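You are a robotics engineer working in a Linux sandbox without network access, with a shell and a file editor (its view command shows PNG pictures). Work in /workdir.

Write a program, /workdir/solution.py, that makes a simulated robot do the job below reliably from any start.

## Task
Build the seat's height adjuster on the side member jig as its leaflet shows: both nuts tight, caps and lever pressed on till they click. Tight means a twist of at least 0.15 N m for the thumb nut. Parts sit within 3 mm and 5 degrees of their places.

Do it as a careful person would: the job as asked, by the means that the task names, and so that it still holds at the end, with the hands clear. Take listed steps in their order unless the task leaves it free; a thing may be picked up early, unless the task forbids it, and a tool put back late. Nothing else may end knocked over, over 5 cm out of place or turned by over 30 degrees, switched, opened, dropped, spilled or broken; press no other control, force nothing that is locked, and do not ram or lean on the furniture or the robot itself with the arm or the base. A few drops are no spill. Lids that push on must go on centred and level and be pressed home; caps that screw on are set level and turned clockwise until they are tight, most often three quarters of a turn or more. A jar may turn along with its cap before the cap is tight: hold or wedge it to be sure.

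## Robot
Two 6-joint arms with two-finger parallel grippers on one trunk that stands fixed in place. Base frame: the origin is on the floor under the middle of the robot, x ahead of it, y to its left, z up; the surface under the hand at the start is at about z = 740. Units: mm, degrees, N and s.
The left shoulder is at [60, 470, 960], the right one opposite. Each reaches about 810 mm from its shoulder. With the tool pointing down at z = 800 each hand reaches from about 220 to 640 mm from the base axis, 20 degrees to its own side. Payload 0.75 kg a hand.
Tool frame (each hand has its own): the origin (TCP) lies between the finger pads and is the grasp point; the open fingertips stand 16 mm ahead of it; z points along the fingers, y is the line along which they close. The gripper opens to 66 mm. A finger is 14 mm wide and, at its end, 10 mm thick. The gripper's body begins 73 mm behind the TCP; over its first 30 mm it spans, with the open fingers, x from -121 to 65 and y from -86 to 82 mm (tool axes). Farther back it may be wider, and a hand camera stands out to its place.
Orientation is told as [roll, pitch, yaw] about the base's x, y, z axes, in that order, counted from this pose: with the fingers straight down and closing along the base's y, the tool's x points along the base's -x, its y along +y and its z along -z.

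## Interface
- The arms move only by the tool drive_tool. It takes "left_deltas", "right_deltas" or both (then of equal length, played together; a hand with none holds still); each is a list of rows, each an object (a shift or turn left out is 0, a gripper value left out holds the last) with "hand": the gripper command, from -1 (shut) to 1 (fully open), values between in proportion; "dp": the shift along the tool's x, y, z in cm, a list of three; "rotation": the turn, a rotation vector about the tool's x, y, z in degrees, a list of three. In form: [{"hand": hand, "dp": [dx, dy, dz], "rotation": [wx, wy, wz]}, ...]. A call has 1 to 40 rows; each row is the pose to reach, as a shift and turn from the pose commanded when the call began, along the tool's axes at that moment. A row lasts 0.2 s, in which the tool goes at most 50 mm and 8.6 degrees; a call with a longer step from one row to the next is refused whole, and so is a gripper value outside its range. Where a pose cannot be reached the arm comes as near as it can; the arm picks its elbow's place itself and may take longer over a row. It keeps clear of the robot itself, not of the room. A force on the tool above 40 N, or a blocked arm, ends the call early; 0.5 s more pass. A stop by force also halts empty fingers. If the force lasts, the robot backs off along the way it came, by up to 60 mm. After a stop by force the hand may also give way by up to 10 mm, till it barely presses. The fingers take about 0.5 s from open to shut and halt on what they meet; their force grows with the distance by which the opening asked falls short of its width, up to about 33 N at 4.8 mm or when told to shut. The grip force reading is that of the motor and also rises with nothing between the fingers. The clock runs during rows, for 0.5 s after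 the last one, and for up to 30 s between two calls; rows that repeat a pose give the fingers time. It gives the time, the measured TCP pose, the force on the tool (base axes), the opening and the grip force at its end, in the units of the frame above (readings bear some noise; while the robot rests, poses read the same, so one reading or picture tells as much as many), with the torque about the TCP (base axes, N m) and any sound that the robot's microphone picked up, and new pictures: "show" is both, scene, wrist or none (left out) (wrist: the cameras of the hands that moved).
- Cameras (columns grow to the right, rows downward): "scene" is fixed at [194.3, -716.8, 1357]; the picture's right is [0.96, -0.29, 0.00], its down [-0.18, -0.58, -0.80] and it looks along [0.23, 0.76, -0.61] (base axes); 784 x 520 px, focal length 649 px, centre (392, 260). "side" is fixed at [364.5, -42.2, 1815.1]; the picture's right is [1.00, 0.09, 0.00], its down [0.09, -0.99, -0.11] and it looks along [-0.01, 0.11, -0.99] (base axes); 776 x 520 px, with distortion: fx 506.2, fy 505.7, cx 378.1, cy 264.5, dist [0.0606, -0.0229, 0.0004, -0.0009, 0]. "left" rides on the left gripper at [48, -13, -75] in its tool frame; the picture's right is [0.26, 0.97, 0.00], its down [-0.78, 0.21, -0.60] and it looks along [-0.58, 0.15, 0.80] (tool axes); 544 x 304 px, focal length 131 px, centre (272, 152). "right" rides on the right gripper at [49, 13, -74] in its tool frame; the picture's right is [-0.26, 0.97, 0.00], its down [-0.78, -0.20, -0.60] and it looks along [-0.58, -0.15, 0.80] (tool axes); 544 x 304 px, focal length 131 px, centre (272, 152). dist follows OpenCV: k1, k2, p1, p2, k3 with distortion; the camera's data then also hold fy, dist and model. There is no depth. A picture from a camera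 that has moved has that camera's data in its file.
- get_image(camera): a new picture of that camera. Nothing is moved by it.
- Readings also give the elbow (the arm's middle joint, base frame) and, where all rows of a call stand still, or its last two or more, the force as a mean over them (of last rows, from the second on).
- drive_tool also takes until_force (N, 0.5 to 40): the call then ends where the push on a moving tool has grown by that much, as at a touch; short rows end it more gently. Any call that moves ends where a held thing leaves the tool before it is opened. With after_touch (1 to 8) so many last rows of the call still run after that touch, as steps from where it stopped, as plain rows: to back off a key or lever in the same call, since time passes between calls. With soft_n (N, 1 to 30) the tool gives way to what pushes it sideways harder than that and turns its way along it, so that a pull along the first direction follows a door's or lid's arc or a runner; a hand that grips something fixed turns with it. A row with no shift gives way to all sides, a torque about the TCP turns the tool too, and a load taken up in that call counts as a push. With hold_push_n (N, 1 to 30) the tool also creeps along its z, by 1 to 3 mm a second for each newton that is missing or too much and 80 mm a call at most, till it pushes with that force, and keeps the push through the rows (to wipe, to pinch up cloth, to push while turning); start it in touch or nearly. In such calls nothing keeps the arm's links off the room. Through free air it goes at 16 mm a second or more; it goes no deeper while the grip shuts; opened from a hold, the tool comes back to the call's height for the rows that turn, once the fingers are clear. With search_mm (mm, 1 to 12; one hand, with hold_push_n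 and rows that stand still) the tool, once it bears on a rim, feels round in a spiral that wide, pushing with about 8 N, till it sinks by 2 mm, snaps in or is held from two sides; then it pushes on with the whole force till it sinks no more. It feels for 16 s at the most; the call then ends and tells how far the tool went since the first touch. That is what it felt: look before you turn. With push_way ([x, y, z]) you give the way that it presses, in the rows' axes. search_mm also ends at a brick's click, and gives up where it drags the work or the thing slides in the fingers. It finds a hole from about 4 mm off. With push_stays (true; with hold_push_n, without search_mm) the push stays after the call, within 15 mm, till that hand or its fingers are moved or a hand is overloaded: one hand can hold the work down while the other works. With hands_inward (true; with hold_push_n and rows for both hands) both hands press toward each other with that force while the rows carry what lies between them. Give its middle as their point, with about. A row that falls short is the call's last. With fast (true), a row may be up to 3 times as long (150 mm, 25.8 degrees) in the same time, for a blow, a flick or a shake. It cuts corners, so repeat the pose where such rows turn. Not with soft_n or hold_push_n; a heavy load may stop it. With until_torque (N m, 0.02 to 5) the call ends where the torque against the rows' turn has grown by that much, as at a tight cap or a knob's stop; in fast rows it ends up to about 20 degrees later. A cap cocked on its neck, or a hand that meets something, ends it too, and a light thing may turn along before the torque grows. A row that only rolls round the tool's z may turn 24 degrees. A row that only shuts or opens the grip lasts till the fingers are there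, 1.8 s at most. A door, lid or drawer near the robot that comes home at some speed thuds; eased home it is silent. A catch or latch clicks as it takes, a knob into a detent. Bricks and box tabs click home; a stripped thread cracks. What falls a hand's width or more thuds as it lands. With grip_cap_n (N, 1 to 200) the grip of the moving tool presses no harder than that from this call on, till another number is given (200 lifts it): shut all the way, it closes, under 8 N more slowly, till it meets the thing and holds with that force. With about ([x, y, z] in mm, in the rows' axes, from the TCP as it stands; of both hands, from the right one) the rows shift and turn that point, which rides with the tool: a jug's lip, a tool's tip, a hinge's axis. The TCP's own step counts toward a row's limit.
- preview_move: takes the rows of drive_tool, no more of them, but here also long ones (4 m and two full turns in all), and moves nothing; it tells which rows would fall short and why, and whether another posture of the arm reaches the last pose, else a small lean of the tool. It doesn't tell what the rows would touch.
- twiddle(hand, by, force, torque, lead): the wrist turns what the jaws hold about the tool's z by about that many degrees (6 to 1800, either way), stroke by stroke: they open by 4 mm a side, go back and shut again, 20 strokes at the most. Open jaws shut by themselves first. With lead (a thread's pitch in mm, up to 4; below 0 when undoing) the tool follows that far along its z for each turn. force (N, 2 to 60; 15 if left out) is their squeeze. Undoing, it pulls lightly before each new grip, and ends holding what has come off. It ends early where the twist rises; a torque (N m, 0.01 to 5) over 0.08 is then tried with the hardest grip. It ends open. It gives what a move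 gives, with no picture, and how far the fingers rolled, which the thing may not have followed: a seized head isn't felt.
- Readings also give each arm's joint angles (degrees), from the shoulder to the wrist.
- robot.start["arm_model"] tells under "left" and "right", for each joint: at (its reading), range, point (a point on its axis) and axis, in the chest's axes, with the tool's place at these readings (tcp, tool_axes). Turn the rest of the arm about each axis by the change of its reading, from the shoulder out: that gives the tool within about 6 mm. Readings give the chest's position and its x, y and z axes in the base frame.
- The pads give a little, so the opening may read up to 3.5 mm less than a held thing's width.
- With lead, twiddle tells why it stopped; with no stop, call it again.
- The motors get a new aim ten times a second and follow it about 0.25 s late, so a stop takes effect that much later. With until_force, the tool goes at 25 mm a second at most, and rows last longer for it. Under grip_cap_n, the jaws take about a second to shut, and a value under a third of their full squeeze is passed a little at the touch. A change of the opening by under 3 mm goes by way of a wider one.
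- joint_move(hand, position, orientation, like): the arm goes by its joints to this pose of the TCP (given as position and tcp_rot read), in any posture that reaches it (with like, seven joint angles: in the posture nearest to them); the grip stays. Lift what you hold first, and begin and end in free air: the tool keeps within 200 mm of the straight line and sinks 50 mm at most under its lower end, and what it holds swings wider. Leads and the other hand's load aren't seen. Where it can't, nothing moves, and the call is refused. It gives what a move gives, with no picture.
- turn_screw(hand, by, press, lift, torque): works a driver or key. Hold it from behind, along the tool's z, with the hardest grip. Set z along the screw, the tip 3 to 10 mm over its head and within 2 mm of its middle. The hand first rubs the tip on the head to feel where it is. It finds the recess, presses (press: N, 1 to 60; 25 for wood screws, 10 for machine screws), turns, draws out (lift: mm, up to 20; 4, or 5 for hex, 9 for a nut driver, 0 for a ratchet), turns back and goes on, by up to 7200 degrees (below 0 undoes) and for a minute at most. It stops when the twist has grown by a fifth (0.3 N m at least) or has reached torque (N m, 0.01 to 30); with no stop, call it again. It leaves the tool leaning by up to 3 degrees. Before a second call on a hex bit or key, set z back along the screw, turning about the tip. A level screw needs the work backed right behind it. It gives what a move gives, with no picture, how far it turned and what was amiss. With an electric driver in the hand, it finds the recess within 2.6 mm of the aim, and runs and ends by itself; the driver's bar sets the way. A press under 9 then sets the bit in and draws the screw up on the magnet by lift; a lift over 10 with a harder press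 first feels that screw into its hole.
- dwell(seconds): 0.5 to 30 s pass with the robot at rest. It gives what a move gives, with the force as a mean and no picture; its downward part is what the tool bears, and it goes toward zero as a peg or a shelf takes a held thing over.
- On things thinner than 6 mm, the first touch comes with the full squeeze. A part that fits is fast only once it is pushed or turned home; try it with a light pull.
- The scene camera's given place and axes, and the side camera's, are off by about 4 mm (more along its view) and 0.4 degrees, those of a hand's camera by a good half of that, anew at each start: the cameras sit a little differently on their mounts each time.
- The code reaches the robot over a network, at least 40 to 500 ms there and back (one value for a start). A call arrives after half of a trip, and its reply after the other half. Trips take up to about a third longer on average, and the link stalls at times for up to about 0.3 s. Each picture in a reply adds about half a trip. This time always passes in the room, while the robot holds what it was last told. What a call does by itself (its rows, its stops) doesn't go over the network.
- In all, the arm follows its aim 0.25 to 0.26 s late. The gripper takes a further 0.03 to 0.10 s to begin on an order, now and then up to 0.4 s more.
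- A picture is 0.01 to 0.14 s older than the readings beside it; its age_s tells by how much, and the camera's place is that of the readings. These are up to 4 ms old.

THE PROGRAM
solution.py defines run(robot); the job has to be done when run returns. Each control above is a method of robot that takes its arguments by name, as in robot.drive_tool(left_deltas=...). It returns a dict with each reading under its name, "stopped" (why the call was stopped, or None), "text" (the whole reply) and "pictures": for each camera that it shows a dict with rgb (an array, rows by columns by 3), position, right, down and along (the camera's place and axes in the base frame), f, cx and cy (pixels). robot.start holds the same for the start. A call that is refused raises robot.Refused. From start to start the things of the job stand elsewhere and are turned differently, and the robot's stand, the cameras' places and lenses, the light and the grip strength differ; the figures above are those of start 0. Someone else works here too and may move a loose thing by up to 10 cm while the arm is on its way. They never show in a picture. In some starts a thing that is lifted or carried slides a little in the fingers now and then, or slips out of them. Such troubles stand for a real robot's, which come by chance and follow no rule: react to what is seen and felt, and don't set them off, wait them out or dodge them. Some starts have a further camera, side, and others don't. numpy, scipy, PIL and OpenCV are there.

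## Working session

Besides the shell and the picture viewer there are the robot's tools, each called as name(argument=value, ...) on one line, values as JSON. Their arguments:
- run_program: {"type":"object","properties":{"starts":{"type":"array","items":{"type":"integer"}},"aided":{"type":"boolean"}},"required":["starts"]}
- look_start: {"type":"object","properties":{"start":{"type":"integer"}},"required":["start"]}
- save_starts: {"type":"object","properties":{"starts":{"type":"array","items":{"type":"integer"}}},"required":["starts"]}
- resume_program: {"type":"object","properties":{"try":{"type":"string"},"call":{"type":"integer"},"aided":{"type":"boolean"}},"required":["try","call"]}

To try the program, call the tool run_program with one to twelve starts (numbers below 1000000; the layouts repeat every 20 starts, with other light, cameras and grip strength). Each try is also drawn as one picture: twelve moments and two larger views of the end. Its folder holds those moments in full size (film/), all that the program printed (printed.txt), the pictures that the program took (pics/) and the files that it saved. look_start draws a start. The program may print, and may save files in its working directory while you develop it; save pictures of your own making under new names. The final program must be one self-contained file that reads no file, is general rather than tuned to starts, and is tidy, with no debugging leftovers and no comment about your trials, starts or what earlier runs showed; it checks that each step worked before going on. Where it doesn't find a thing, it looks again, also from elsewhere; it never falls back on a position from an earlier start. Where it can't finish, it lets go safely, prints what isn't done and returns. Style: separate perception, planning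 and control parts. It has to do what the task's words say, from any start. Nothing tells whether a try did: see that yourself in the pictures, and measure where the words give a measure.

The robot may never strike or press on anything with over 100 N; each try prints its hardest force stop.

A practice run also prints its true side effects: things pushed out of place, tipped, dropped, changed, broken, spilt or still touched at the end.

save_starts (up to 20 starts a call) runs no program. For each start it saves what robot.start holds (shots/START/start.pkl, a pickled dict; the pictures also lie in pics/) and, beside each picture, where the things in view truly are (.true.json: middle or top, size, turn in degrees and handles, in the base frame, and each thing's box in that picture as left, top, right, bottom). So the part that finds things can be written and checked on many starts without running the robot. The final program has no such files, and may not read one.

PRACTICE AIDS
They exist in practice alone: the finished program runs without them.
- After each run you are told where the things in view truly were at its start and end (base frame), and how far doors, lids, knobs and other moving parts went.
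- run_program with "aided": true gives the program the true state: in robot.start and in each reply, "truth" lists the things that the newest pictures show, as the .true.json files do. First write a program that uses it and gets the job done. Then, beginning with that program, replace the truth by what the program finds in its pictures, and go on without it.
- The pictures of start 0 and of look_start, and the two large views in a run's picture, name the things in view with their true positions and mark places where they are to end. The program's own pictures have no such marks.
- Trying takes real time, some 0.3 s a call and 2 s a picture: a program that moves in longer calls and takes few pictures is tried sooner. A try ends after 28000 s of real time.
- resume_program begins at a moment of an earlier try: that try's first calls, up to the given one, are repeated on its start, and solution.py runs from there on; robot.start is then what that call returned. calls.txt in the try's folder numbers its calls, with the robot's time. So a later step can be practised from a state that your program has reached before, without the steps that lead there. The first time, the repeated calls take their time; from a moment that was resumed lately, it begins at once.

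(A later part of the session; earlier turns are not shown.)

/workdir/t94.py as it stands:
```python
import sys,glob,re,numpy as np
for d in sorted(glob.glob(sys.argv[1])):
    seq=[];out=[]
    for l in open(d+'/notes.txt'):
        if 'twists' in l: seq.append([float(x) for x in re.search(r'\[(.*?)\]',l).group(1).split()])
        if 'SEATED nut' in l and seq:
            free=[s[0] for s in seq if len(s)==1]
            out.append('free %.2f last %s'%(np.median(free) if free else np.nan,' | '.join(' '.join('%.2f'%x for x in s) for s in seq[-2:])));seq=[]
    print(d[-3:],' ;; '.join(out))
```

```bash
cd /workdir; cp -r src src_048; python3 t94.py 'runs/048*' | tail -30; grep -n "ratchet" -A3 runs/048_start567/notes.txt | head -120
```

```text
552 free 0.01 last 0.13 0.18 0.14 0.04 | 0.10 0.20 0.11 0.10 ;; free 0.01 last 0.18 0.17 0.20 0.21 | 0.26 0.04 0.26 0.23
553 free 0.04 last 0.29 0.15 0.10 0.24 | 0.22 0.18 0.09 0.26 ;; free 0.03 last 0.03 0.16 0.16 0.31 | 0.17 0.35 0.16 0.13
554 free 0.03 last 0.11 0.18 0.29 0.18 | 0.13 0.09 0.20 0.24 ;; free 0.02 last 0.07 0.28 0.13 0.18 | 0.08 0.26 0.12 0.10
555 free 0.02 last 0.08 0.10 0.25 0.18 | 0.12 0.07 0.23 0.17 ;; free 0.02 last 0.11 0.17 0.19 0.12 | 0.16 0.16 0.24 0.13
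559 free 0.04 last 0.37 0.20 0.22 0.26 | 0.37 0.22 0.22 0.33 ;; free 0.00 last 0.23 0.25 0.11 0.23 | 0.07 0.30 0.12 0.18
560 free 0.04 last 0.33 0.19 0.19 0.30 | 0.23 0.18 0.10 0.27 ;; free 0.01 last 0.26 0.09 0.28 0.28 | 0.17 0.12 0.20 0.31
561 free 0.02 last 0.28 0.30 0.19 0.51 | 0.25 0.21 0.20 0.42 ;; free 0.04 last 0.41 0.20 0.27 0.24 | 0.32 0.15 0.27 0.26
562 free 0.05 last 0.23 0.20 0.14 0.15 | 0.09 0.27 0.16 0.15 ;; free 0.02 last 0.18 0.15 0.25 0.24 | 0.18 0.17 0.26 0.19
567 free 0.01 last 0.12 0.15 0.15 0.12 | 0.08 0.17 0.16 0.28 ;; free 0.02 last 0.42 0.26 0.24 0.37 | 0.33 0.30 0.19 0.48
568 free 0.04 last 0.19 0.24 0.14 0.19 | 0.09 0.23 0.16 0.16 ;; free 0.05 last 0.16 0.18 0.26 0.11 | 0.15 0.11 0.23 0.20
569 free 0.02 last 0.25 0.05 0.18 0.23 | 0.29 0.13 0.17 0.33 ;; free 0.03 last 0.28 0.34 0.15 0.18 | 0.10 0.29 0.11 0.16
571 free 0.05 last 0.23 0.18 0.35 0.40 | 0.36 0.28 0.19 0.36 ;; free 0.03 last 0.26 0.28 0.38 0.19 | 0.33 0.15 0.35 0.23
287:292 ratchet unit left cost 16.6 tilt 44.0 False [610.34  14.07 739.71] w 12.0 False 
288-293    drift 0.76
289:294   track 293 ratchet unit True 0.96 0.49 [ 0.15 -2.56 -0.24] [-0.21  0.15 -0.12] z -0.52 gap 65.8
290-295    drift 0.95
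291:296   track 295 ratchet unit True 0.91 0.72 [ 0.13  0.09 -0.49] [-0.03 -0.16 -0.03] z -1.01 gap 27.1
292-298    approach 0 [ 1.17 -0.07  1.75] 1.17
293-300    approach 1 [-0.65  0.09  0.04] 0.66
294-301    drift 1.06
--
298:306   track 305 ratchet unit True 0.9 0.53 [ 0.47 -0.08  0.13] [ 0.5  -0.24 -0.13] z -0.88 gap 11.5
299-306 route [614.  11.  69.] [558.  40.  86.] [510.  65. 123.] [452.  95. 123.]
300-307 TROUBLE the left arm was stopped: stopped in row 9 (left hand): the force on the tool passed its limit at 40 N (the readings are from after the stop); the commanded pose is now the measured one 576.7
301-307 route [604.  19.  70.] [547.  76. 122.] [481. 143. 123.]
--
305:313 SEATED ratchet unit True 0.29 [-0.05  0.35  0.06] [-0.05 -0.45  0.25] 1.07 590.6
306-314    drift 0.79
307-315    jig 294 0.96 [-0.43 -0.18 -0.46]
308:315 SEATED ratchet unit True 0.35 [-0.39  0.6  -2.86] [-0.4  -0.63 -1.57] 1.6 594.0
309-316    drift 0.8
310-318    drift 0.68
311-320    drift 0.5
--
314:325    located ratchet unit 5 0.95 [589.73  21.43 738.67] [ 0.74 -0.28]
315:325 ratchet unit left cost 17.93 tilt 35.0 True [589.73  21.43 738.67] w 53.0 False 
316-326    drift 0.72
317:327   track 326 ratchet unit True 0.96 0.53 [ 0.36 -0.89 -0.43] [-0.25  0.08  0.11] z -1.75 gap 66.0
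318-328    drift 0.91
319:329   track 328 ratchet unit True 0.91 0.84 [-0.62  0.2   0.18] [0.36 0.36 0.1 ] z -1.58 gap 66.0
320-331    approach 0 [ 0.81 -0.23  1.67] 0.85
321-333    approach 1 [ 1.34 -3.17  4.59] 3.44
322-335    approach 2 [-1.56  1.71 -3.77] 2.32
--
325:339   track 338 ratchet unit True 0.61 0.65 [ 0.45 -0.29  0.85] [ 0.25  0.2  -1.61] z -0.72 gap 52.9
326-339 route [593.  18.  54.] [538.  70. 108.] [478. 139. 108.]
327-341    drift 1.41
328-342    drift 1.33
--
331:346   track 345 ratchet unit True 0.87 0.68 [ 0.36 -0.39  0.01] [ 0.33  0.12 -2.56] z 30.23 gap 52.9
332:350 ratchet unit left cost 2.01 tilt 3.0 False [476.49 142.95 766.  ] w 53.0 False 
333-351    drift 0.96
334:352   track 351 ratchet unit True 0.93 0.69 [ 0.46  0.64 -1.05] [-0.07 -0.18 -0.23] z 24.95 gap 66.0
335-353    drift 1.22
336-354    drift 1.02
337-355    drift 1.43
--
339:358   track 357 ratchet unit True 0.95 0.82 [-0.19  0.01 -0.21] [0.24 0.06 0.03] z 24.75 gap 66.0
340-360    approach 0 [ 0.24 -0.44  0.78] 0.51
341-361    drift 0.79
342:362   track 361 ratchet unit True 0.83 0.66 [ 0.45 -0.49  0.18] [-0.32  0.06 -1.52] z 24.92 gap 53.2
343-362 route [477. 144. 104.] [447.  95. 104.]
344-363    drift 0.67
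345:364   track 363 ratchet unit True 0.91 0.67 [-0.19 -0.01  0.03] [ 0.59  0.09 -0.86] z 69.07 gap 53.2
346-364    jig 270 0.9 [-0.35 -0.18 -0.01]
347-364 miss [-1.72  1.87 43.06  0.96  0.63 -0.84] held [ 0.66 -0.29 33.25]
348-366    approach 0 [ 0.48 -0.66 -0.05] 0.82
--
354:373 SEATED ratchet unit False 0.94 [-0.27  0.59  0.18] [-0.27  0.43 -0.33] 0.75 730.2
355-373 CHECKPOINT 9 call 408
356-373 nut on the far stud left cost 5.05 tilt 12.0 False [354.22 -75.32 739.94] w 21.5 False 
357-374    drift 1.12
```

```bash
cd /workdir && for r in runs/048*; do echo $r; awk '/CHECKPOINT 11/,/CHECKPOINT 12/' $r/notes.txt | grep -v "track\|route\|CHECK" | cut -c1-170; done
```

```text
runs/048_start552
502 lever right cost 0.76 tilt 0.0 False [ 511.93 -343.39  739.77] w 19.0 False 
503    drift 1.13
504    drift 1.21
505    drift 1.16
506    drift 0.98
508    drift 1.35
509    drift 1.04
510    drift 1.17
511    drift 0.93
514    approach 0 [-1.44  0.25 -0.42] 1.46
515    drift 0.94
517    drift 0.86
518    jig 188 0.96 [-0.12  0.39  0.45]
518 miss [ 0.63  0.04 18.84  0.62  0.25  0.54] held [49.48  0.5  19.46]
520    approach 0 [ 0.42  0.05 -0.67] 0.42
520 entry [-0.42 -0.05 13.87]
521 in [-0.62 -0.52  4.43] [1.3 1.7 3.9]
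522 down [-0.36 -0.09  0.65] [-0.3  0.1  6.2] True
524    drift 0.66
525 SEATED lever False 0.81 [-1.03 -0.39  1.  ] 2.66 942.0
runs/048_start553
556 lever right cost 9.94 tilt 3.0 True [ 479.88 -121.26  739.59] w 19.0 False 
558    drift 1.04
559    drift 1.02
560    drift 1.03
561    drift 0.93
563    drift 1.13
564    drift 1.13
565    drift 1.45
566    drift 1.53
570    approach 0 [1.52 0.74 1.89] 1.69
572    approach 1 [-1.97 -2.07 -3.27] 2.86
574    approach 2 [-0.09  0.86  0.06] 0.87
575    drift 1.41
576    drift 1.41
577    drift 1.41
578    drift 1.32
581    drift 0.59
586 lever left cost 1.91 tilt 6.0 False [306.65  48.46 766.  ] w 19.0 False 
588    drift 0.37
590    drift 0.56
593    approach 0 [ 0.02  0.56 -0.22] 0.56
594    drift 0.29
596    drift 0.87
597    jig 268 0.94 [-0.03  0.14  0.32]
597 miss [-0.01 -2.07 19.9  -0.26  0.21  0.14] held [39.12 -0.51 16.15]
599    approach 0 [-0.04 -0.3  -0.01] 0.3
599 entry [ 0.04  0.3  13.21]
600 in [-0.51  0.91  2.93] [0.7 0.5 1.9]
601 down [-0.27  0.41  0.95] [ 1.8 -1.3  4.8] True
603    drift 0.42
604 SEATED lever False 0.84 [-0.54  0.53  0.93] 0.21 991.2
runs/048_start554
534 lever right cost 11.0 tilt 0.0 True [ 408.18 -242.48  739.82] w 19.0 False 
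535    drift 0.57
537    drift 0.76
540    approach 0 [0.5  1.03 0.34] 1.15
541    drift 0.6
543    drift 0.63
548 lever right cost 5.41 tilt 24.0 False [ 519.26 -194.97  740.  ] w 19.0 False 
549    drift 0.61
551    drift 1.14
552    drift 1.11
553    drift 0.87
556    approach 0 [0.48 0.17 0.43] 0.51
557    drift 0.61
559    drift 0.85
560    jig 178 0.92 [-0.11  0.55  0.02]
560 miss [-2.88  1.16 16.88  0.6   0.57  0.2 ] held [39.36 -0.06  5.97]
562    approach 0 [0.56 0.52 1.21] 0.77
564    approach 1 [-0.7  -0.1  -5.03] 0.71
566    approach 2 [-0.04 -0.02  1.16] 0.05
566 entry [ 0.04  0.02 12.04]
567 in [-0.53 -0.72  3.06] [-8.6 -8.4  2.7]
569 down [-0.07 -0.05  0.44] [2.7 3.  8.4] True
571    drift 1.16
572    drift 1.17
573    drift 0.8
574 SEATED lever False 0.73 [-0.17 -0.1  -0.17] 1.51 992.2
runs/048_start555
597 lever right cost 10.95 tilt 0.0 True [ 525.43 -214.53  739.3 ] w 19.0 False 
598    drift 0.62
600    drift 0.66
603    approach 0 [-1.2  -0.75 -0.91] 1.41
604    drift 0.41
606    drift 1.29
607    drift 1.28
608    drift 1.6
609    drift 1.51
615 lever right cost 5.39 tilt 24.0 False [ 548.02 -255.58  740.  ] w 19.0 False 
617    drift 0.97
619    drift 0.78
622    approach 0 [ 0.35 -0.29 -0.05] 0.45
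623    drift 1.06
624    drift 1.07
625    drift 1.07
626    drift 1.2
629    drift 1.37
630    drift 1.37
631    drift 1.31
632    drift 1.34
634    jig 165 0.97 [-0.91  0.53 -0.26]
634 miss [-1.11  0.65 16.85 -0.03  0.68  0.1 ] held [39.4  -0.01  5.68]
636    approach 0 [0.31 0.7  0.62] 0.77
638    approach 1 [-0.06  0.75  0.45] 0.75
640    approach 2 [ 0.3  -0.29 -0.59] 0.42
640 entry [-0.3   0.29 13.79]
641 in [-0.03  0.25  5.26] [2.2 2.9 3. ]
642 down [-0.17  0.32  0.94] [2.8 1.  5.1] True
644    drift 1.17
645    drift 1.06
646    drift 1.15
647    drift 1.05
649 SEATED lever False 0.85 [-0.02 -0.4   1.37] 0.85 1001.7
runs/048_start559
494 lever right cost 6.86 tilt 0.0 True [ 448.35 -280.74  739.81] w 19.0 False 
495    drift 0.3
497    drift 0.36
500    approach 0 [-0.25 -0.16  0.06] 0.3
501    drift 0.46
503    drift 0.53
508 lever right cost 1.49 tilt 12.0 False [ 444.96 -255.07  740.  ] w 19.0 False 
510    drift 1.54
511    drift 1.54
512    drift 1.56
513    drift 1.54
516    drift 1.57
517    drift 1.61
518    drift 1.16
519    drift 1.2
523    approach 0 [-0.79 -0.35 -0.53] 0.87
524    drift 1.74
525    drift 1.72
526    drift 1.24
527    drift 1.3
530    drift 1.22
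531    drift 1.11
532    drift 1.13
533    drift 1.21
535    jig 173 0.98 [-0.48  0.28 -0.53]
535 miss [-0.62  0.96 17.19  0.05  0.31  0.62] held [51.67  0.47 10.48]
537    approach 0 [-2.59 -1.44 -3.04] 2.96
539    approach 1 [0.86 1.11 0.97] 1.41
541    approach 2 [0.68 0.39 0.81] 0.78
543    approach 3 [ 0.3  -0.54 -3.78] 0.62
545    approach 4 [0.29 0.98 1.61] 1.02
547    approach 5 [ 0.1  -0.45 -1.77] 0.46
547 entry [-0.1   0.45 14.97]
548 in [-0.06 -0.35  4.84] [2.5 3.3 3.4]
549 down [ 0.48 -0.09  1.46] [2.1 1.  6.6] True
551    drift 0.87
552 SEATED lever False 0.74 [ 0.63 -0.04  1.09] 0.57 960.9
runs/048_start560
507 lever right cost 12.97 tilt 15.0 True [ 565.24 -168.88  739.79] w 19.0 False 
508    drift 0.38
510    drift 0.65
513    approach 0 [-0.17  0.95  0.29] 0.96
514    drift 0.62
516    drift 0.89
521 lever left cost 2.25 tilt 0.0 False [300.8   45.47 766.  ] w 19.0 False 
523    drift 0.83
525    drift 0.74
528    approach 0 [-0.79 -0.28 -0.35] 0.84
529    drift 0.77
532    drift 0.88
533    jig 267 0.93 [-0.23  0.02  0.55]
533 miss [ 0.31  0.1  18.92  0.85  0.04  0.42] held [50.34  0.15 19.93]
535    approach 0 [ 0.   -0.17 -0.12] 0.17
535 entry [-0.    0.17 13.32]
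536 in [-0.37  0.53  4.65] [ 1.5 -1.7  3.2]
538 down [ 0.34 -0.    0.53] [ 2.8 -1.6 15.4] True
540    drift 0.39
541 SEATED lever False 0.8 [-0.25  0.28  0.28] 1.53 938.7
runs/048_start561
556 lever right cost 15.3 tilt 24.0 True [ 398.11 -177.32  739.32] w 19.0 False 
558    drift 0.48
559 TROUBLE the height lever is not where it was 1017.6
562    drift 0.44
564    drift 0.8
566    drift 0.75
568    drift 0.33
570    drift 0.53
571    located height lever 5 0.82 [ 396.7  -179.89  739.38] [0.99 0.92]
571 lever right cost 15.3 tilt 24.0 True [ 396.7  -179.89  739.38] w 19.0 False 
572    drift 0.24
574    drift 0.72
577    approach 0 [-0.5   0.57 -0.33] 0.76
578    drift 0.33
580    drift 1.37
581    drift 1.38
582    drift 1.06
583    drift 1.45
589 lever left cost 2.67 tilt 0.0 False [354.22  98.   766.  ] w 19.0 False 
591    drift 0.76
593    drift 0.44
596    approach 0 [-0.63  0.58  0.35] 0.86
597    drift 0.74
599    drift 1.02
600    drift 0.49
601    jig 260 0.9 [0.33 0.94 0.15]
601 miss [ 0.86  0.94 18.2   0.98  0.67 -0.21] held [50.6   0.74 19.54]
603    approach 0 [ 0.18  0.55 -0.14] 0.57
603 entry [-0.18 -0.55 13.34]
605 in [-0.41  0.97  0.64] [ 1.9 -0.7  2.9]
605 down [-0.41  0.97  0.64] [ 1.9 -0.7  2.9] False
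605    drift 0.83
606 watched [ 0.84  0.7   1.03  0.98  0.64 -0.09]
609    drift 0.34
610    jig 461 0.86 [ 0.03  0.2  -0.17]
610 SEATED lever True 0.84 [0.39 0.3  2.23] 3.2 1158.0
611    drift 0.6
612    jig 294 0.83 [ 0.19 -0.01 -0.03]
612 SEATED lever True 0.83 [0.11 0.17 2.23] 3.67 1160.7
615    approach 0 [-0.04 -0.28  0.04] 0.29
617 push 12 [ 0.99 -0.21 16.  ] [-1.2  0.7 14.5] True
620    drift 0.66
621    jig 461 0.85 [ 0.51  0.12 -0.49]
621 SEATED lever True 0.83 [0.43 0.48 0.38] 0.98 1172.5
622    drift 0.58
623    jig 291 0.85 [ 0.05  0.02 -0.03]
623 SEATED lever True 0.85 [-0.1   0.18  0.59] 1.72 1175.2
runs/048_start562
546 lever right cost 6.03 tilt 30.0 False [ 442.44 -186.11  739.96] w 19.0 False 
547    drift 0.68
549    drift 0.6
552    approach 0 [-0.6  -0.64  0.49] 0.88
553    drift 0.64
556    drift 0.73
557    jig 152 0.97 [-0.36  0.24 -0.24]
557 miss [-1.55 -0.89 17.59  0.07 -0.58  0.75] held [38.03  0.42  2.27]
559    approach 0 [0.61 1.45 2.19] 1.57
561    approach 1 [ 0.05 -0.2  -0.54] 0.2
561 entry [-0.05  0.2  13.74]
563 in [0.33 2.35 8.09] [ 1.5 -1.2 12. ]
565 down [1.61 3.2  7.43] [ 1.  -4.7 20.4] False
565    drift 0.67
566 SLID? 0.75 0.31 0.68 [-5.53 -0.36  3.52 -0.21  8.55  0.06]
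566 watched [-2.41 -1.93 10.81 -0.68  7.1  -0.12]
567    drift 1.0
568    drift 0.55
569    jig 149 0.94 [-0.59  0.44 -0.56]
569 miss [-3.31 -2.19 15.41 -0.04  7.36 -0.17] held [41.3   0.04 -3.94]
571    approach 0 [-0.31  0.98 -0.62] 1.03
573    approach 1 [ 0.28 -0.44  0.84] 0.52
573 entry [-0.28  0.44 12.36]
574 in [-0.31  0.81  8.02] [1.5 0.  5.6]
575 down [ 0.33  0.58 -0.02] [ 1.6 -1.9  7.5] False
575    drift 0.68
576 watched [ 0.86 -0.31  1.34 -0.32  0.11  1.48]
579    drift 0.28
580    jig 462 0.9 [-0.05 -0.06 -0.22]
580 SEATED lever True 0.83 [ 0.54 -0.66  1.31] 2.72 1028.5
581    drift 0.4
582    jig 462 0.9 [-0.24  0.15 -0.16]
582 SEATED lever True 0.83 [ 0.36 -0.87  1.64] 2.77 1030.6
586    approach 0 [ 0.08 -0.91 -0.01] 0.91
588 push 12 [ 1.43 -0.52 17.07] [-0.3 -1.2 15.7] True
591    drift 0.28
592    jig 472 0.84 [-0.33 -0.42 -0.13]
592 SEATED lever True 0.83 [ 0.18 -0.59  0.48] 1.25 1050.4
593    drift 0.29
594    jig 318 0.89 [-0.16 -0.76  0.01]
594 SEATED lever True 0.8 [-0.09 -0.83  0.36] 0.58 1053.0
runs/048_start567
574 lever right cost 22.7 tilt 30.0 True [ 618.86 -136.17  739.83] w 37.6 False 
576    drift 0.45
578    drift 0.2
581    approach 0 [0.4  0.3  0.81] 0.5
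582    drift 0.3
585    drift 1.36
586    drift 1.63
587    drift 1.67
588    drift 1.59
594 lever left cost 2.66 tilt 0.0 False [352.92  96.62 766.  ] w 19.0 False 
596    drift 0.77
598    drift 0.72
601    approach 0 [0.38 0.3  0.65] 0.48
602    drift 0.87
604    drift 0.58
605    jig 245 0.94 [-0.22 -0.38  0.07]
605 miss [ 2.39  1.72 16.1   1.18 -0.48  0.21] held [50.52 -0.03 19.  ]
607    approach 0 [0.2  0.1  0.59] 0.23
607 entry [-0.2  -0.1  12.61]
608 in [-0.44  0.18  3.67] [ 2.  -2.1  3.1]
610 down [-0.08  0.46  0.34] [ 3.3 -2.1 10. ] True
612    drift 0.87
613 SEATED lever False 0.85 [-0.53  0.63  0.44] 0.98 1140.7
runs/048_start568
498 lever right cost 5.84 tilt 24.0 False [ 483.19 -170.27  739.93] w 19.0 False 
499    drift 0.7
501    drift 0.98
504    approach 0 [ 0.26 -0.1   0.25] 0.28
505    drift 0.67
507    drift 1.1
508    drift 1.11
509    drift 1.43
510    drift 1.46
512    jig 168 0.96 [-0.64  0.38 -0.61]
512 miss [-1.36  0.81 16.59  0.45  0.62  0.19] held [39.21  0.22  5.59]
514    approach 0 [1.83 1.3  1.79] 2.25
516    approach 1 [-1.42 -1.81 -2.97] 2.3
518    approach 2 [-0.53  0.65 -1.73] 0.84
520    approach 3 [0.03 0.48 1.02] 0.49
520 entry [-0.03 -0.48 12.18]
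521 in [-0.87 -1.32  4.  ] [1.8 2.5 3.2]
522 down [-0.27 -0.57  0.53] [-1.  -2.9  8. ] True
524    drift 1.3
525    drift 1.09
526    drift 0.95
527 SEATED lever False 0.77 [-0.52 -0.95  0.62] 0.97 935.2
runs/048_start569
584 lever right cost 1.16 tilt 8.0 False [ 508.28 -386.66  739.76] w 19.0 False 
585    drift 1.29
586    drift 1.42
587    drift 1.44
588    drift 1.28
591    drift 1.1
592    drift 1.32
593    drift 1.3
594    drift 1.16
598    approach 0 [-2.53 -0.25 -1.05] 2.54
600    approach 1 [ 1.79 -0.61  0.53] 1.89
602    approach 2 [0.33 0.65 0.25] 0.73
603    drift 1.26
604    drift 1.27
605    drift 1.39
606    drift 1.44
610    drift 0.94
611    jig 212 0.89 [-0.21  0.66 -0.09]
611 miss [-1.16 -0.48 20.3   0.69  0.46  0.1 ] held [50.75  0.38 26.82]
613    approach 0 [1.1  0.48 0.1 ] 1.2
615    approach 1 [ 0.15 -0.07  0.02] 0.17
615 entry [-0.15  0.07 13.18]
616 in [-0.65 -0.36  3.42] [1.  0.4 3.2]
617 down [-0.97  0.02  0.29] [-0.8  1.4  5.4] True
619    drift 1.1
620    drift 0.87
621 SEATED lever False 0.85 [-0.84 -0.36  0.24] 0.78 1148.8
runs/048_start571
572 lever right cost 15.49 tilt 24.0 True [ 554.36 -109.08  739.37] w 19.0 False 
574    drift 0.35
576    drift 0.35
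579    approach 0 [-1.26 -0.47  0.68] 1.35
580    drift 0.45
582    drift 1.38
583    drift 1.28
584    drift 1.19
585    drift 1.2
591 lever left cost 2.2 tilt 0.0 False [352.67  95.91 766.  ] w 19.0 False 
593    drift 1.33
594    drift 1.29
595    drift 1.31
596    drift 1.13
599    drift 1.29
600    drift 1.37
601    drift 0.99
604    approach 0 [-0.4   0.18 -0.33] 0.43
605    drift 1.18
606    drift 1.18
607    drift 1.16
608    drift 1.13
612    drift 0.7
613    jig 255 0.97 [0.07 0.06 0.03]
613 miss [ 0.35  0.27 18.16 -1.48  0.36  0.31] held [51.19 -1.39 19.35]
615    approach 0 [-1.2   0.12 -0.  ] 1.21
617    approach 1 [ 1.03  0.68 -0.42] 1.23
619    approach 2 [-0.56 -0.72  0.08] 0.91
621    approach 3 [1.15 0.2  1.14] 1.16
623    approach 4 [-0.42 -0.65  0.27] 0.78
623 entry [ 0.42  0.65 12.93]
624 in [0.52 0.43 4.61] [ 2.5 -2.   3.2]
626 down [0.52 0.08 0.88] [ 3.2 -2.8 16.3] True
628    drift 0.67
629 SEATED lever False 0.75 [-0.76  0.03  0.88] 0.21 968.9
```

```bash
cd /workdir && cat t47.py; python3 t47.py 048_start567 296 312 | cut -c1-260; cat src/s5_control.py
```

```text
from dv import *
d,C,V=getrun(sys.argv[1]);L=d['log'];print('jig',C.jig[:3,3])
for i in range(int(sys.argv[2]),int(sys.argv[3])):
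    e=L[i]
    if e['kind']!='call':continue
    r=e['reply'];side=e['args'].get('hand') or ('left' if 'left_deltas' in e['args'] else 'right');K=C.kinematics[side];q=K.joints(read_pose(r,side));T=C.tool(side,q)
    print(i,e['control'],side,len(e['args'].get(side+'_deltas',[])),'pinch',carry(T,PINCH).round(),'z',T[:3,2],'x',T[:3,0],'q',(q/DEG).round(),'F',r[side+'_wrist_force'],r[side+'_ft_torque'],'gap',r[side+'_finger_gap'],r['stopped'] and r['stopped'][:60],r.get('heard'))
jig [417.55 112.18 739.97]
296 joint_move left 0 pinch [612.  11. 779.] z [ 0.67 -0.15 -0.73] x [-0.71  0.15 -0.69] q [-46.  79.  26.  32.  41. -52.] F [-14.1, 14.9, 3.4] [0.14, 0.08, 0.1] gap 27.1 None None
297 joint_move left 0 pinch [612.  11. 773.] z [ 0.68 -0.15 -0.72] x [-0.71  0.15 -0.69] q [-46.  79.  27.  34.  40. -53.] F [-0.1, -2.1, 2.7] [0.18, 0.1, 0.11] gap 27.1 None None
298 joint_move left 0 pinch [613.  12. 778.] z [ 0.67 -0.15 -0.72] x [-0.71  0.15 -0.69] q [-45.  79.  27.  33.  41. -52.] F [-2.2, 2.4, -4.5] [-0.07, -0.12, -0.09] gap 27.1 None None
299 joint_move left 0 pinch [614.  11. 775.] z [ 0.68 -0.15 -0.72] x [-0.7   0.15 -0.69] q [-45.  80.  26.  33.  40. -53.] F [-13.0, 14.1, 2.9] [-0.1, -0.14, -0.11] gap 27.1 None None
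300 drive_tool left 1 pinch [614.  11. 775.] z [ 0.68 -0.15 -0.72] x [-0.7   0.15 -0.7 ] q [-45.  80.  26.  34.  40. -53.] F [-3.0, 0.8, 2.3] [0.08, 0.22, 0.12] gap 11.5 None None
301 dwell right 0 pinch [ 347. -479.  937.] z [ 0.01  0.   -1.  ] x [-1.    0.   -0.01] q [ -2.   1. 110.   1.  67.  -7.] F [-1.2, -0.5, 0.8] [0.03, 0.02, -0.01] gap 66.0 None None
302 dwell right 0 pinch [ 347. -479.  937.] z [ 0.01  0.   -1.  ] x [-1.    0.   -0.01] q [ -2.   1. 110.   1.  67.  -7.] F [-0.4, 0.4, 0.1] [0.03, 0.0, 0.01] gap 66.0 None None
303 dwell right 0 pinch [ 347. -479.  937.] z [ 0.01  0.   -1.  ] x [-1.    0.   -0.01] q [ -2.   1. 110.   1.  67.  -7.] F [0.0, 0.6, 0.2] [-0.03, -0.01, -0.02] gap 66.0 None None
304 dwell right 0 pinch [ 347. -479.  937.] z [ 0.01  0.   -1.  ] x [-1.    0.   -0.01] q [ -2.   1. 110.   1.  67.  -7.] F [1.2, -0.9, 0.2] [-0.05, 0.01, -0.01] gap 66.0 None None
306 drive_tool left 37 pinch [604.  19. 777.] z [ 0.65 -0.12 -0.75] x [-0.73  0.16 -0.66] q [-46.  77.  30.  32.  42. -52.] F [-15.9, 15.8, 1.1] [-0.14, -0.16, -0.1] gap 11.5 stopped in row 9 (left hand): the force on the tool passed i None
307 drive_tool left 38 pinch [578.  44. 834.] z [ 0.67 -0.1  -0.74] x [-0.73  0.13 -0.67] q [-46.  62.  49.  37.  40. -60.] F [-9.6, 10.3, 0.3] [-0.11, -0.11, -0.11] gap 0.0 stopped in row 14 (left hand): the held thing left the tool; None
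308 drive_tool left 1 pinch [579.  43. 834.] z [ 0.67 -0.1  -0.74] x [-0.73  0.13 -0.67] q [-46.  62.  48.  37.  40. -60.] F [0.9, -0.6, 0.3] [0.03, 0.05, 0.08] gap 7.7 None None
309 drive_tool left 5 pinch [578.  45. 846.] z [ 0.66 -0.09 -0.75] x [-0.74  0.14 -0.66] q [-46.  61.  47.  35.  43. -57.] F [-2.1, 2.4, -5.5] [-0.15, -0.15, -0.1] gap 7.7 None None
310 joint_move left 0 pinch [580.  44. 861.] z [ 0.67 -0.1  -0.74] x [-0.73  0.12 -0.68] q [-46.  60.  47.  35.  43. -57.] F [10.0, -10.4, -3.3] [0.1, 0.16, 0.1] gap 7.7 None None
311 drive_tool left 18 pinch [432. 111. 832.] z [-0. -0. -1.] x [-0.72  0.69  0.  ] q [-43.  51.  60.  -3.  69.   2.] F [10.3, -10.5, -2.6] [-0.16, -0.24, -0.02] gap 66.0 None None


# ======================================================================================
# Control
# ======================================================================================

class Rig:
    """The robot, its latest readings and what is known of its errors."""

    def __init__(self, robot):
        self.robot, self.reply, self.clicked = robot, robot.start, False
        kinematics = {side: Kinematics(robot.start, side) for side in SIDES}
        self.calibration = Calibration(robot.start, kinematics)
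        self.arms = {side: Arm(self, side, kinematics[side]) for side in SIDES}
        self.active = self.arms[SIDES[0]]

    def call(self, control, **arguments):
        try:
            self.reply = getattr(self.robot, control)(**arguments)
        except self.robot.Refused as refusal:
            raise Trouble(f"{control} was refused: {refusal}") from refusal
        self.listen(self.reply)
        return self.reply

    def picture(self, side):
        reply = self.robot.get_image(camera=side)
        self.listen(reply)
        return reply["pictures"][side]

    def listen(self, reply):
        sounds = str(reply.get("heard", ""))
        self.clicked = "snap" in sounds or "click" in sounds or self.clicked and "pop" not in sounds

    def use(self, side):
        """Gives one arm the room over the table."""
        for arm in self.arms.values():
            if arm.side != side and not arm.parked:
                arm.park()
        self.active = self.arms[side]
        self.active.parked = False
        return self.active


class Arm:
    """Moves one soft arm.

    Friction lets a joint rest anywhere in a band round its aim, so an aim lies ahead of its
    goal by half that band. `command` is the pose last commanded, or None where the robot has
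    changed it.
    """
    ROW_SHIFT, ROW_TURN, ROW_ROLL, MOST_ROWS = 45.0, 8 * DEG, 22 * DEG, 40
    GENTLE, FIRM = 9, 200

    def __init__(self, rig, side, kinematics):
        self.rig, self.side, self.kinematics = rig, side, kinematics
        self.calibration = rig.calibration
        self.sign = 1 if side == "left" else -1
        self.command, self.opening, self.parked = None, 66, False
        camera = rig.reply["pictures"][side]
        self.lens = carry(inverse(read_pose(rig.reply, side)), camera["position"])

    # ---- readings

    @property
    def joints(self):
        return self.kinematics.joints(read_pose(self.rig.reply, self.side))

    @property
    def tool(self):
        return self.calibration.tool(self.side, self.joints)

    @property
    def gap(self):
        return self.rig.reply[self.side + "_finger_gap"]

    @property
    def holding(self):
        return self.gap > 3 and self.opening == 0

    @property
    def force(self):
        return np.array(self.rig.reply[self.side + "_wrist_force"])

    @property
    def twist(self):
        """The torque against a clockwise roll of the tool, in N m."""
        return -self.tool[:3, 2] @ self.rig.reply[self.side + "_ft_torque"]

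    def look(self):
        """A view taken with the arm at rest."""
        for _ in range(4):
            picture = self.rig.picture(self.side)
            lens = carry(read_pose(self.rig.reply, self.side), self.lens)
            note('   drift', np.linalg.norm(picture["position"] - lens))
            if np.linalg.norm(picture["position"] - lens) < 1:
                break
            self.rig.call("dwell", seconds=0.6)
        view = View(picture, self.side, self.joints, self.gap)
        view.cover_fingers(self.calibration.mount(self.side))
        self.calibration.place_camera(view)
        return view

    # ---- friction

    def aim(self, joints, lean):
        """The aim under which the arm rests at these joints, leaning from -1 to 1 in each band."""
        load = self.kinematics.leverage(joints)[0]
        droop = np.array([0, 0.2 - 1.65 * load, -0.35, 0, 0, 0])
        band = np.array([0.16, 0.45 + 0.75 * load, 0.4, 0.12, 0.16, 0.19])
        return joints + (droop + lean * band) * DEG

    @property
    def lean(self):
        if self.command is None:
            return np.zeros(6)
        middle = self.aim(self.joints, 0)
        return (self.kinematics.joints(self.command) - middle) / (self.aim(self.joints, 1) - middle)

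    # ---- commands

    def row(self, twist=np.zeros(6), gap=None):
        row = {"dp": (twist[:3] / 10).tolist(), "rotation": (twist[3:] / DEG).tolist()}
        if gap is not None:
            row["hand"], self.opening = float(np.clip(gap / 33 - 1, -1, 1)), gap
        return row

    def drive(self, rows, **options):
        reply = self.rig.call("drive_tool", **{self.side + "_deltas": rows}, **options)
        if reply["stopped"] or "hold_push_n" in options or "out of reach" in reply["text"]:
            self.command = None
        return reply

    def send(self, aims, gap=None, **options):
        """Plays a list of joint aims; tells why it was stopped, if it was."""
        known = self.command is not None
        before = self.command if known else self.kinematics.tool(self.aim(self.joints, 0))
        poses, last = [], before
        for aim in aims:
            step = twist_between(last, self.kinematics.tool(aim))
            count = int(1 + max(np.linalg.norm(step[:3]) / self.ROW_SHIFT,
                                np.linalg.norm(step[3:]) / self.ROW_TURN))
            poses += [twisted(last, step * (k + 1) / count) for k in range(count)]
            last = poses[-1]
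        for first in range(0, len(poses), self.MOST_ROWS):
            batch = poses[first:first + self.MOST_ROWS]
            rows = [self.row(twist_between(before, at), gap) for at in batch]
            stopped = self.drive(rows, **options)["stopped"]
            if stopped:
                return stopped
            before = batch[-1]
        self.command = last if known and self.command is not None else None
        return None

    def only_let_go(self, stopped):
        """Whether a stop says no more than that open fingers have parted from a thing."""
        return bool(stopped) and self.opening > 0 and "left the tool" in stopped

    def check(self, stopped):
        if stopped:
            raise Trouble(f"the {self.side} arm was stopped: {stopped}")

    def set_command(self, aim):
        """Commands a near aim outright, which is more exact than rows and makes it known again."""
        tool = self.kinematics.tool(aim)
        angles = Rotation.from_matrix(tool[:3, :3] @ TOOL_DOWN).as_euler("xyz", degrees=True)
        try:
            reply = self.rig.call("joint_move", hand=self.side, position=tool[:3, 3].tolist(),
                                  orientation=angles.tolist(),
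                                  like=list(self.rig.reply[self.side + "_joint angles"]))
        except Trouble:
            return self.send([aim])
        self.command = None if reply["stopped"] else tool
        return reply["stopped"]

    def aims_along(self, path):
        aims, lean, last = [], self.lean.clip(-1, 1), self.joints
        for joints in path:
            lean = np.clip(lean + (joints - last) / (0.1 * DEG), -1, 1)
            aims.append(self.aim(joints, lean))
            last = joints
        return aims + aims[-1:]

    def posture(self, tool):
        """The readings for a true pose, or for one nearer by, so that the elbow stays bent."""
        joints = self.calibration.readings(self.side, within_reach(self.kinematics, tool, 605))
        return self.kinematics.joints(within_reach(self.kinematics, self.kinematics.tool(joints)))

    def move(self, *tools, gap=None, pace=36.0):
        """Goes through these true poses in free air, easing in and out of each."""
        for _ in range(2):
            path = [self.joints]
            for tool in tools:
                path += sweep(self.kinematics, path[-1], self.posture(tool), pace)
            aims = self.aims_along(path[1:])
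            stopped = self.send(aims, gap)
            if not self.only_let_go(stopped):
                break
        self.check(stopped)
        if self.command is None:
            self.set_command(aims[-1])

    def way_to(self, tool):
        """The true poses that a move to this one passes, close together."""
        path = [self.joints] + sweep(self.kinematics, self.joints, self.posture(tool), 10)
        return np.array([self.calibration.tool(self.side, joints) for joints in path])

    @staticmethod
    def aloft(tool):
        """The pose at the height at which an empty hand travels."""
        tips = carry(tool, (3, 0, FINGERTIP_Z))[2]
        return raised(tool, max(0, TRAVEL_Z - tips))

    def park(self):
        self.move(self.aloft(self.tool), hand_pose(350, 480 * self.sign, 950))
        self.parked = True

    def approach(self, tool, points, across, along, rise=7.0):
        """Comes down to a pose, again if need be, until these points of the tool are close."""
        offset = np.zeros(3)
        for attempt in range(10):
            goal = pose(offset) @ tool
            for step in (raised(goal, rise), goal):
                self.check(self.set_command(self.aims_along([self.posture(step)])[0]))
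            misses = carry(tool, points) - carry(self.tool, points)
            miss, slack = misses.mean(0), 1 + 0.02 * attempt * (attempt + 3)
            note('   approach', attempt, miss, np.linalg.norm(misses[:, :2], axis=1).max())
            if (np.linalg.norm(misses[:, :2], axis=1).max() < across * slack
                    and abs(miss[2]) < along * slack):
                return
            if miss[2] < -rise:
                break
            offset = np.clip(offset + miss / min(attempt + 2.5, 4), -6, 6)
        raise Trouble(f"the {self.side} hand did not get to its place")

    def lower(self, depth):
        """Goes on straight down; a joint that is under way keeps the lead of its aim."""
        start, lean = self.joints, self.lean
        step = self.calibration.readings(self.side, raised(self.tool, -depth)) - start
        way = np.sign(step) * (abs(step) > 0.1 * DEG)
        lean = np.where(way == 0, lean, way * np.clip(way * lean, 0.7, 1.5))
        if depth < 12:
            self.set_command(self.aim(start + step, lean))
        else:
            shares = np.linspace(0, 1, 2 + int(depth / 4))[1:]
            self.send([self.aim(start + share * step, lean) for share in (*shares, 1)])

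    def push(self, force, rows=3, **options):
        """Presses straight down for a while."""
        way = (self.tool[2, :3] * -1).tolist()
        return self.drive([self.row()] * rows, hold_push_n=force, push_way=way, **options)

    def open(self, gap):
        self.drive([self.row(gap=gap)])

    def grip(self, force=FIRM):
        self.drive([self.row(gap=0)], grip_cap_n=force)

    def hold(self, tool):
        """Aims at a near pose, whatever its roll, for the arm to creep to while its wrist rolls.

        Half the friction is gone then.
        """
        joints = self.joints
        goal = np.r_[self.calibration.readings(self.side, tool)[:5], joints[5]]
        aim = self.aim(goal, 0.5 * np.clip((goal - joints) / (0.15 * DEG), -1, 1))
        if self.command is None:
            self.set_command(aim)
        else:
            self.check(self.send([aim]))

    def roll_to(self, angle):
        """Turns the last joint alone."""
        for _ in range(2):
            way = np.eye(6)[5] * (angle - self.joints[5])
            shares = np.linspace(0, 1, 2 + int(abs(way[5]) / self.ROW_ROLL))[1:]
            if self.command is not None:
                self.command = twisted(self.command, way)
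            stopped = self.drive([self.row(way * share) for share in shares])["stopped"]
            if not self.only_let_go(stopped):
                break
        self.check(stopped)
```

```bash
cd /workdir && for f in runs/03[5-9]*/notes.txt runs/04*/notes.txt; do awk -v f=$f '/CHECKPOINT 8/,/CHECKPOINT 9/ { if ($0 ~ /ratchet unit (left|right)/ || $0 ~ /TROUBLE/) s=s " | " substr($0,1,95) } END { if (s ~ /tilt (3|4)[0-9]/ || s ~ /TROUBLE/) print f, s }' $f; done | sed 's/ratchet unit//g' | cut -c1-420; grep -n "^RATCHET" -B2 -A12 src/s1_shapes.py; grep -n "slides\|tugs" src/s1_shapes.py
```

```text
runs/037_start421/notes.txt  | 245  right cost 13.91 tilt 40.0 False [530.14 -88.04 739.83] w 8.0 False 
runs/037_start427/notes.txt  | 271  left cost 16.99 tilt 44.0 False [610.14  11.96 739.94] w 12.0 False  | 292 TROUBLE the left arm was stopped: stopped in row 7 (left hand): the force on the tool passe | 293 TROUBLE the left arm was stopped: stopped in row 5 (left hand): the force on the tool passe | 302  left cost 10.46 tilt 30.0 False [593.72  30.7  740.03] w 53.0 False 
runs/037_start434/notes.txt  | 296  right cost 17.06 tilt 30.0 True [625.86 -98.79 739.92] w 53.0 False  | 315  left cost 4.14 tilt 18.0 False [419.03  41.81 766.  ] w 53.0 False  | 440 TROUBLE the  would not go on 696.1 | 446  left cost 3.93 tilt 18.0 False [463.89  42.88 766.  ] w 53.0 False 
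runs/039_start500/notes.txt  | 313  right cost 3.99 tilt 18.0 False [522.18 -83.85 739.75] w 53.0 False  | 323 TROUBLE the right arm was stopped: stopped in row 13 (right hand): the held thing left the  | 340  right cost 4.03 tilt 18.0 False [508.58 -55.45 738.  ] w 53.0 False 
runs/039_start501/notes.txt  | 315  right cost 13.87 tilt 40.0 False [531.32 -86.3  740.02] w 8.0 False 
runs/039_start502/notes.txt  | 272  right cost 9.08 tilt 30.0 False [540.73 -83.02 739.8 ] w 53.0 False 
runs/039_start505/notes.txt  | 269  right cost 4.58 tilt 18.0 False [ 538.41 -107.95  740.42] w 53.0 False  | 272 TROUBLE the  is not where it was 550.6 | 274  right cost 4.53 tilt 18.0 False [ 530.74 -112.1   739.68] w 53.0 False 
runs/039_start507/notes.txt  | 262  left cost 18.99 tilt 40.0 True [610.07  12.03 739.87] w 53.0 False  | 287 TROUBLE the left arm was stopped: stopped in row 7 (left hand): the force on the tool passe | 288 TROUBLE the left arm was stopped: stopped in row 9 (left hand): the force on the tool passe | 301  left cost 9.12 tilt 30.0 False [553.28 -13.45 738.45] w 53.0 False  | 318 TROUBLE the left arm was stopped: stopp
runs/039_start508/notes.txt  | 279  right cost 7.25 tilt 24.0 False [572.82 -63.55 739.99] w 53.0 False  | 293 TROUBLE the right arm was stopped: stopped in row 7 (right hand): the force on the tool pas | 300  right cost 4.84 tilt 24.0 False [548.91 -90.78 740.  ] w 53.0 False 
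runs/039_start511/notes.txt  | 277  right cost 17.11 tilt 44.0 False [616.58 -19.15 739.97] w 53.0 False 
runs/041_start513/notes.txt  | 256  right cost 8.62 tilt 30.0 False [543.4  -23.21 739.86] w 8.0 False 
runs/041_start514/notes.txt  | 361  right cost 16.6 tilt 30.0 True [626.18 -98.05 740.11] w 53.0 False  | 380  right cost 3.49 tilt 18.0 False [ 519.9  -210.72  740.  ] w 53.0 False 
runs/041_start522/notes.txt  | 265  right cost 8.98 tilt 30.0 False [540.29 -81.65 739.83] w 53.0 False 
runs/041_start527/notes.txt  | 261  left cost 19.02 tilt 40.0 True [609.67  11.36 739.82] w 53.0 False  | 278 TROUBLE the left arm was stopped: stopped in row 8 (left hand): the force on the tool passe | 289  right cost 13.75 tilt 3.0 True [ 459.56 -105.44  740.  ] w 53.0 False  | 304  left cost 6.58 tilt 30.0 False [ 338.71 -135.9   740.  ] w 53.0 False 
runs/046_start531/notes.txt  | 263  right cost 17.22 tilt 44.0 False [617.8  -18.55 740.04] w 53.0 False 
runs/046_start533/notes.txt  | 304  right cost 8.52 tilt 30.0 False [543.04 -23.46 739.84] w 8.0 False 
runs/046_start534/notes.txt  | 295  right cost 17.05 tilt 30.0 True [626.52 -98.15 740.08] w 53.0 False  | 315  left cost 4.13 tilt 18.0 False [420.45  41.92 766.  ] w 53.0 False 
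runs/046_start537/notes.txt  | 285  right cost 1.74 tilt 3.0 False [ 562.4  -260.64  740.01] w 53.0 False  | 290 TROUBLE the  is not where it was 552.3 | 302  right cost 1.7 tilt 0.0 False [ 548.74 -337.05  740.43] w 53.0 False 
runs/046_start538/notes.txt  | 450  right cost 3.54 tilt 15.0 False [ 453.79 -369.06  739.68] w 53.0 False  | 453 TROUBLE the  is not where it was 861.1 | 455  right cost 3.49 tilt 15.0 False [ 518.42 -365.26  740.02] w 53.0 False 
runs/048_start553/notes.txt  | 245  right cost 8.58 tilt 30.0 False [544.04 -24.06 739.77] w 8.0 False  | 250 TROUBLE the  is not where it was 450.7 | 262  right cost 7.53 tilt 24.0 False [569.7  -67.98 737.31] w 53.0 False 
runs/048_start554/notes.txt  | 296  right cost 17.11 tilt 30.0 True [626.96 -98.77 740.1 ] w 53.0 False  | 314  left cost 4.29 tilt 18.0 False [420.71  40.81 766.  ] w 53.0 False 
runs/048_start561/notes.txt  | 288  right cost 13.91 tilt 40.0 False [529.11 -87.37 739.91] w 8.0 False 
runs/048_start562/notes.txt  | 315  right cost 8.97 tilt 30.0 False [540.99 -82.63 739.77] w 53.0 False 
runs/048_start567/notes.txt  | 292  left cost 16.6 tilt 44.0 False [610.34  14.07 739.71] w 12.0 False  | 307 TROUBLE the left arm was stopped: stopped in row 9 (left hand): the force on the tool passe | 308 TROUBLE the left arm was stopped: stopped in row 14 (left hand): the held thing left the to | 325  left cost 17.93 tilt 35.0 True [589.73  21.43 738.67] w 53.0 False  | 350  left cost 2.01 tilt 3.0 False [476.49 
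runs/048_start571/notes.txt  | 323  right cost 17.17 tilt 44.0 False [617.33 -19.33 739.97] w 53.0 False 
120-LINK_TOP = MEMBER_TOP + 8.3
121-PIN_TOP = MEMBER_TOP + 20
122:RATCHET_TOP = MEMBER_TOP + 29.8
123-STUD_TOP = MEMBER_TOP + 40
124-REAR_PIN, FRONT_PIN = (30, -85), (30, 115)
125-REAR_RAIL_PIN, FRONT_RAIL_PIN = (-65, -115), (-65, 85)
126-STUDS = ((66, -6), (-6, -6))
127-MEMBER_OUTLINE = np.array([
128-    (8.7, 145.9), (4.3, 60.5), (-23.7, 20.4), (-23.7, -41.3), (-2.2, -71.0), (-2.0, -129.7),
129-    (61.2, -129.6), (83.7, -60.4), (83.7, 30.8), (66.0, 70.4), (57.5, 146.1)])
130-
131-
132-def jig_shape():
133-    layers = [(box(-89.5, 89.5, -BASE_END, BASE_END), BASE_TOP, "rim"),
134-              (box(-79.8, -50.3, -145.1, 139.9), MEMBER_TOP - 0.4, "rim"),
--
259-            level_pose(0, -38, 0), level_pose(0, -28, 0)),
260-    period=2 * np.pi, bulk=4, stored=12, balance=(-22, -8), holes=LINK_EYES)
261:RATCHET = Kind("ratchet unit", 1, ratchet_shape(), grey,
262-               tuple((0, 0, 31, k * 90, (12, 8)[k % 2]) for k in range(4))
263-               + tuple((0, 0, 17, yaw + half, 53) for yaw in range(-30, 31, 15)
264-                       for half in (0, 180)),
265-               period=2 * np.pi, bulk=24, holes=((-36, 12, 0), (36, 12, 0)), sag=9)
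266-LEVER = Kind("height lever", 1, lever_shape(), lambda plan: grey(plan) & (plan.shade < -0.15),
267-             tuple((x, 0, 2.5, yaw, 19) for x in (38, 50) for yaw in (0, 180))
268-             + tuple((0, 0, 5, yaw, 37.6) for yaw in (-30, 30, 150, 210)),
269-             spares=tuple((92, 0, 2.5, yaw, 27.4) for yaw in (0, 180)),
270-             period=2 * np.pi, balance=(50, 0),
271-             pushes=tuple((0, 0, 16, yaw, 29) for yaw in range(0, 360, 15)))
272-KINDS = (BUSH, CAP, NUT, HUB_CAP, FRONT_LINK, TOOTHED_LINK, RATCHET, LEVER)
273-FAINT = (BUSH, CAP, HUB_CAP)    # their rims may blur into one
214:    tugs: tuple = ()        # grips that would not bear it, but serve to slide it within reach
215:    slides: tuple = ()      # the steps by which it can slide and stay on its pad's two ribs
257:    yellow, link_grips(-20, -10), spares=link_grips(0, 12, 24), tugs=sector_grips(21, 35.5),
258:    slides=(level_pose(-13, -27, 0, 20 * DEG), level_pose(-8, -19, 0, 14 * DEG),
```

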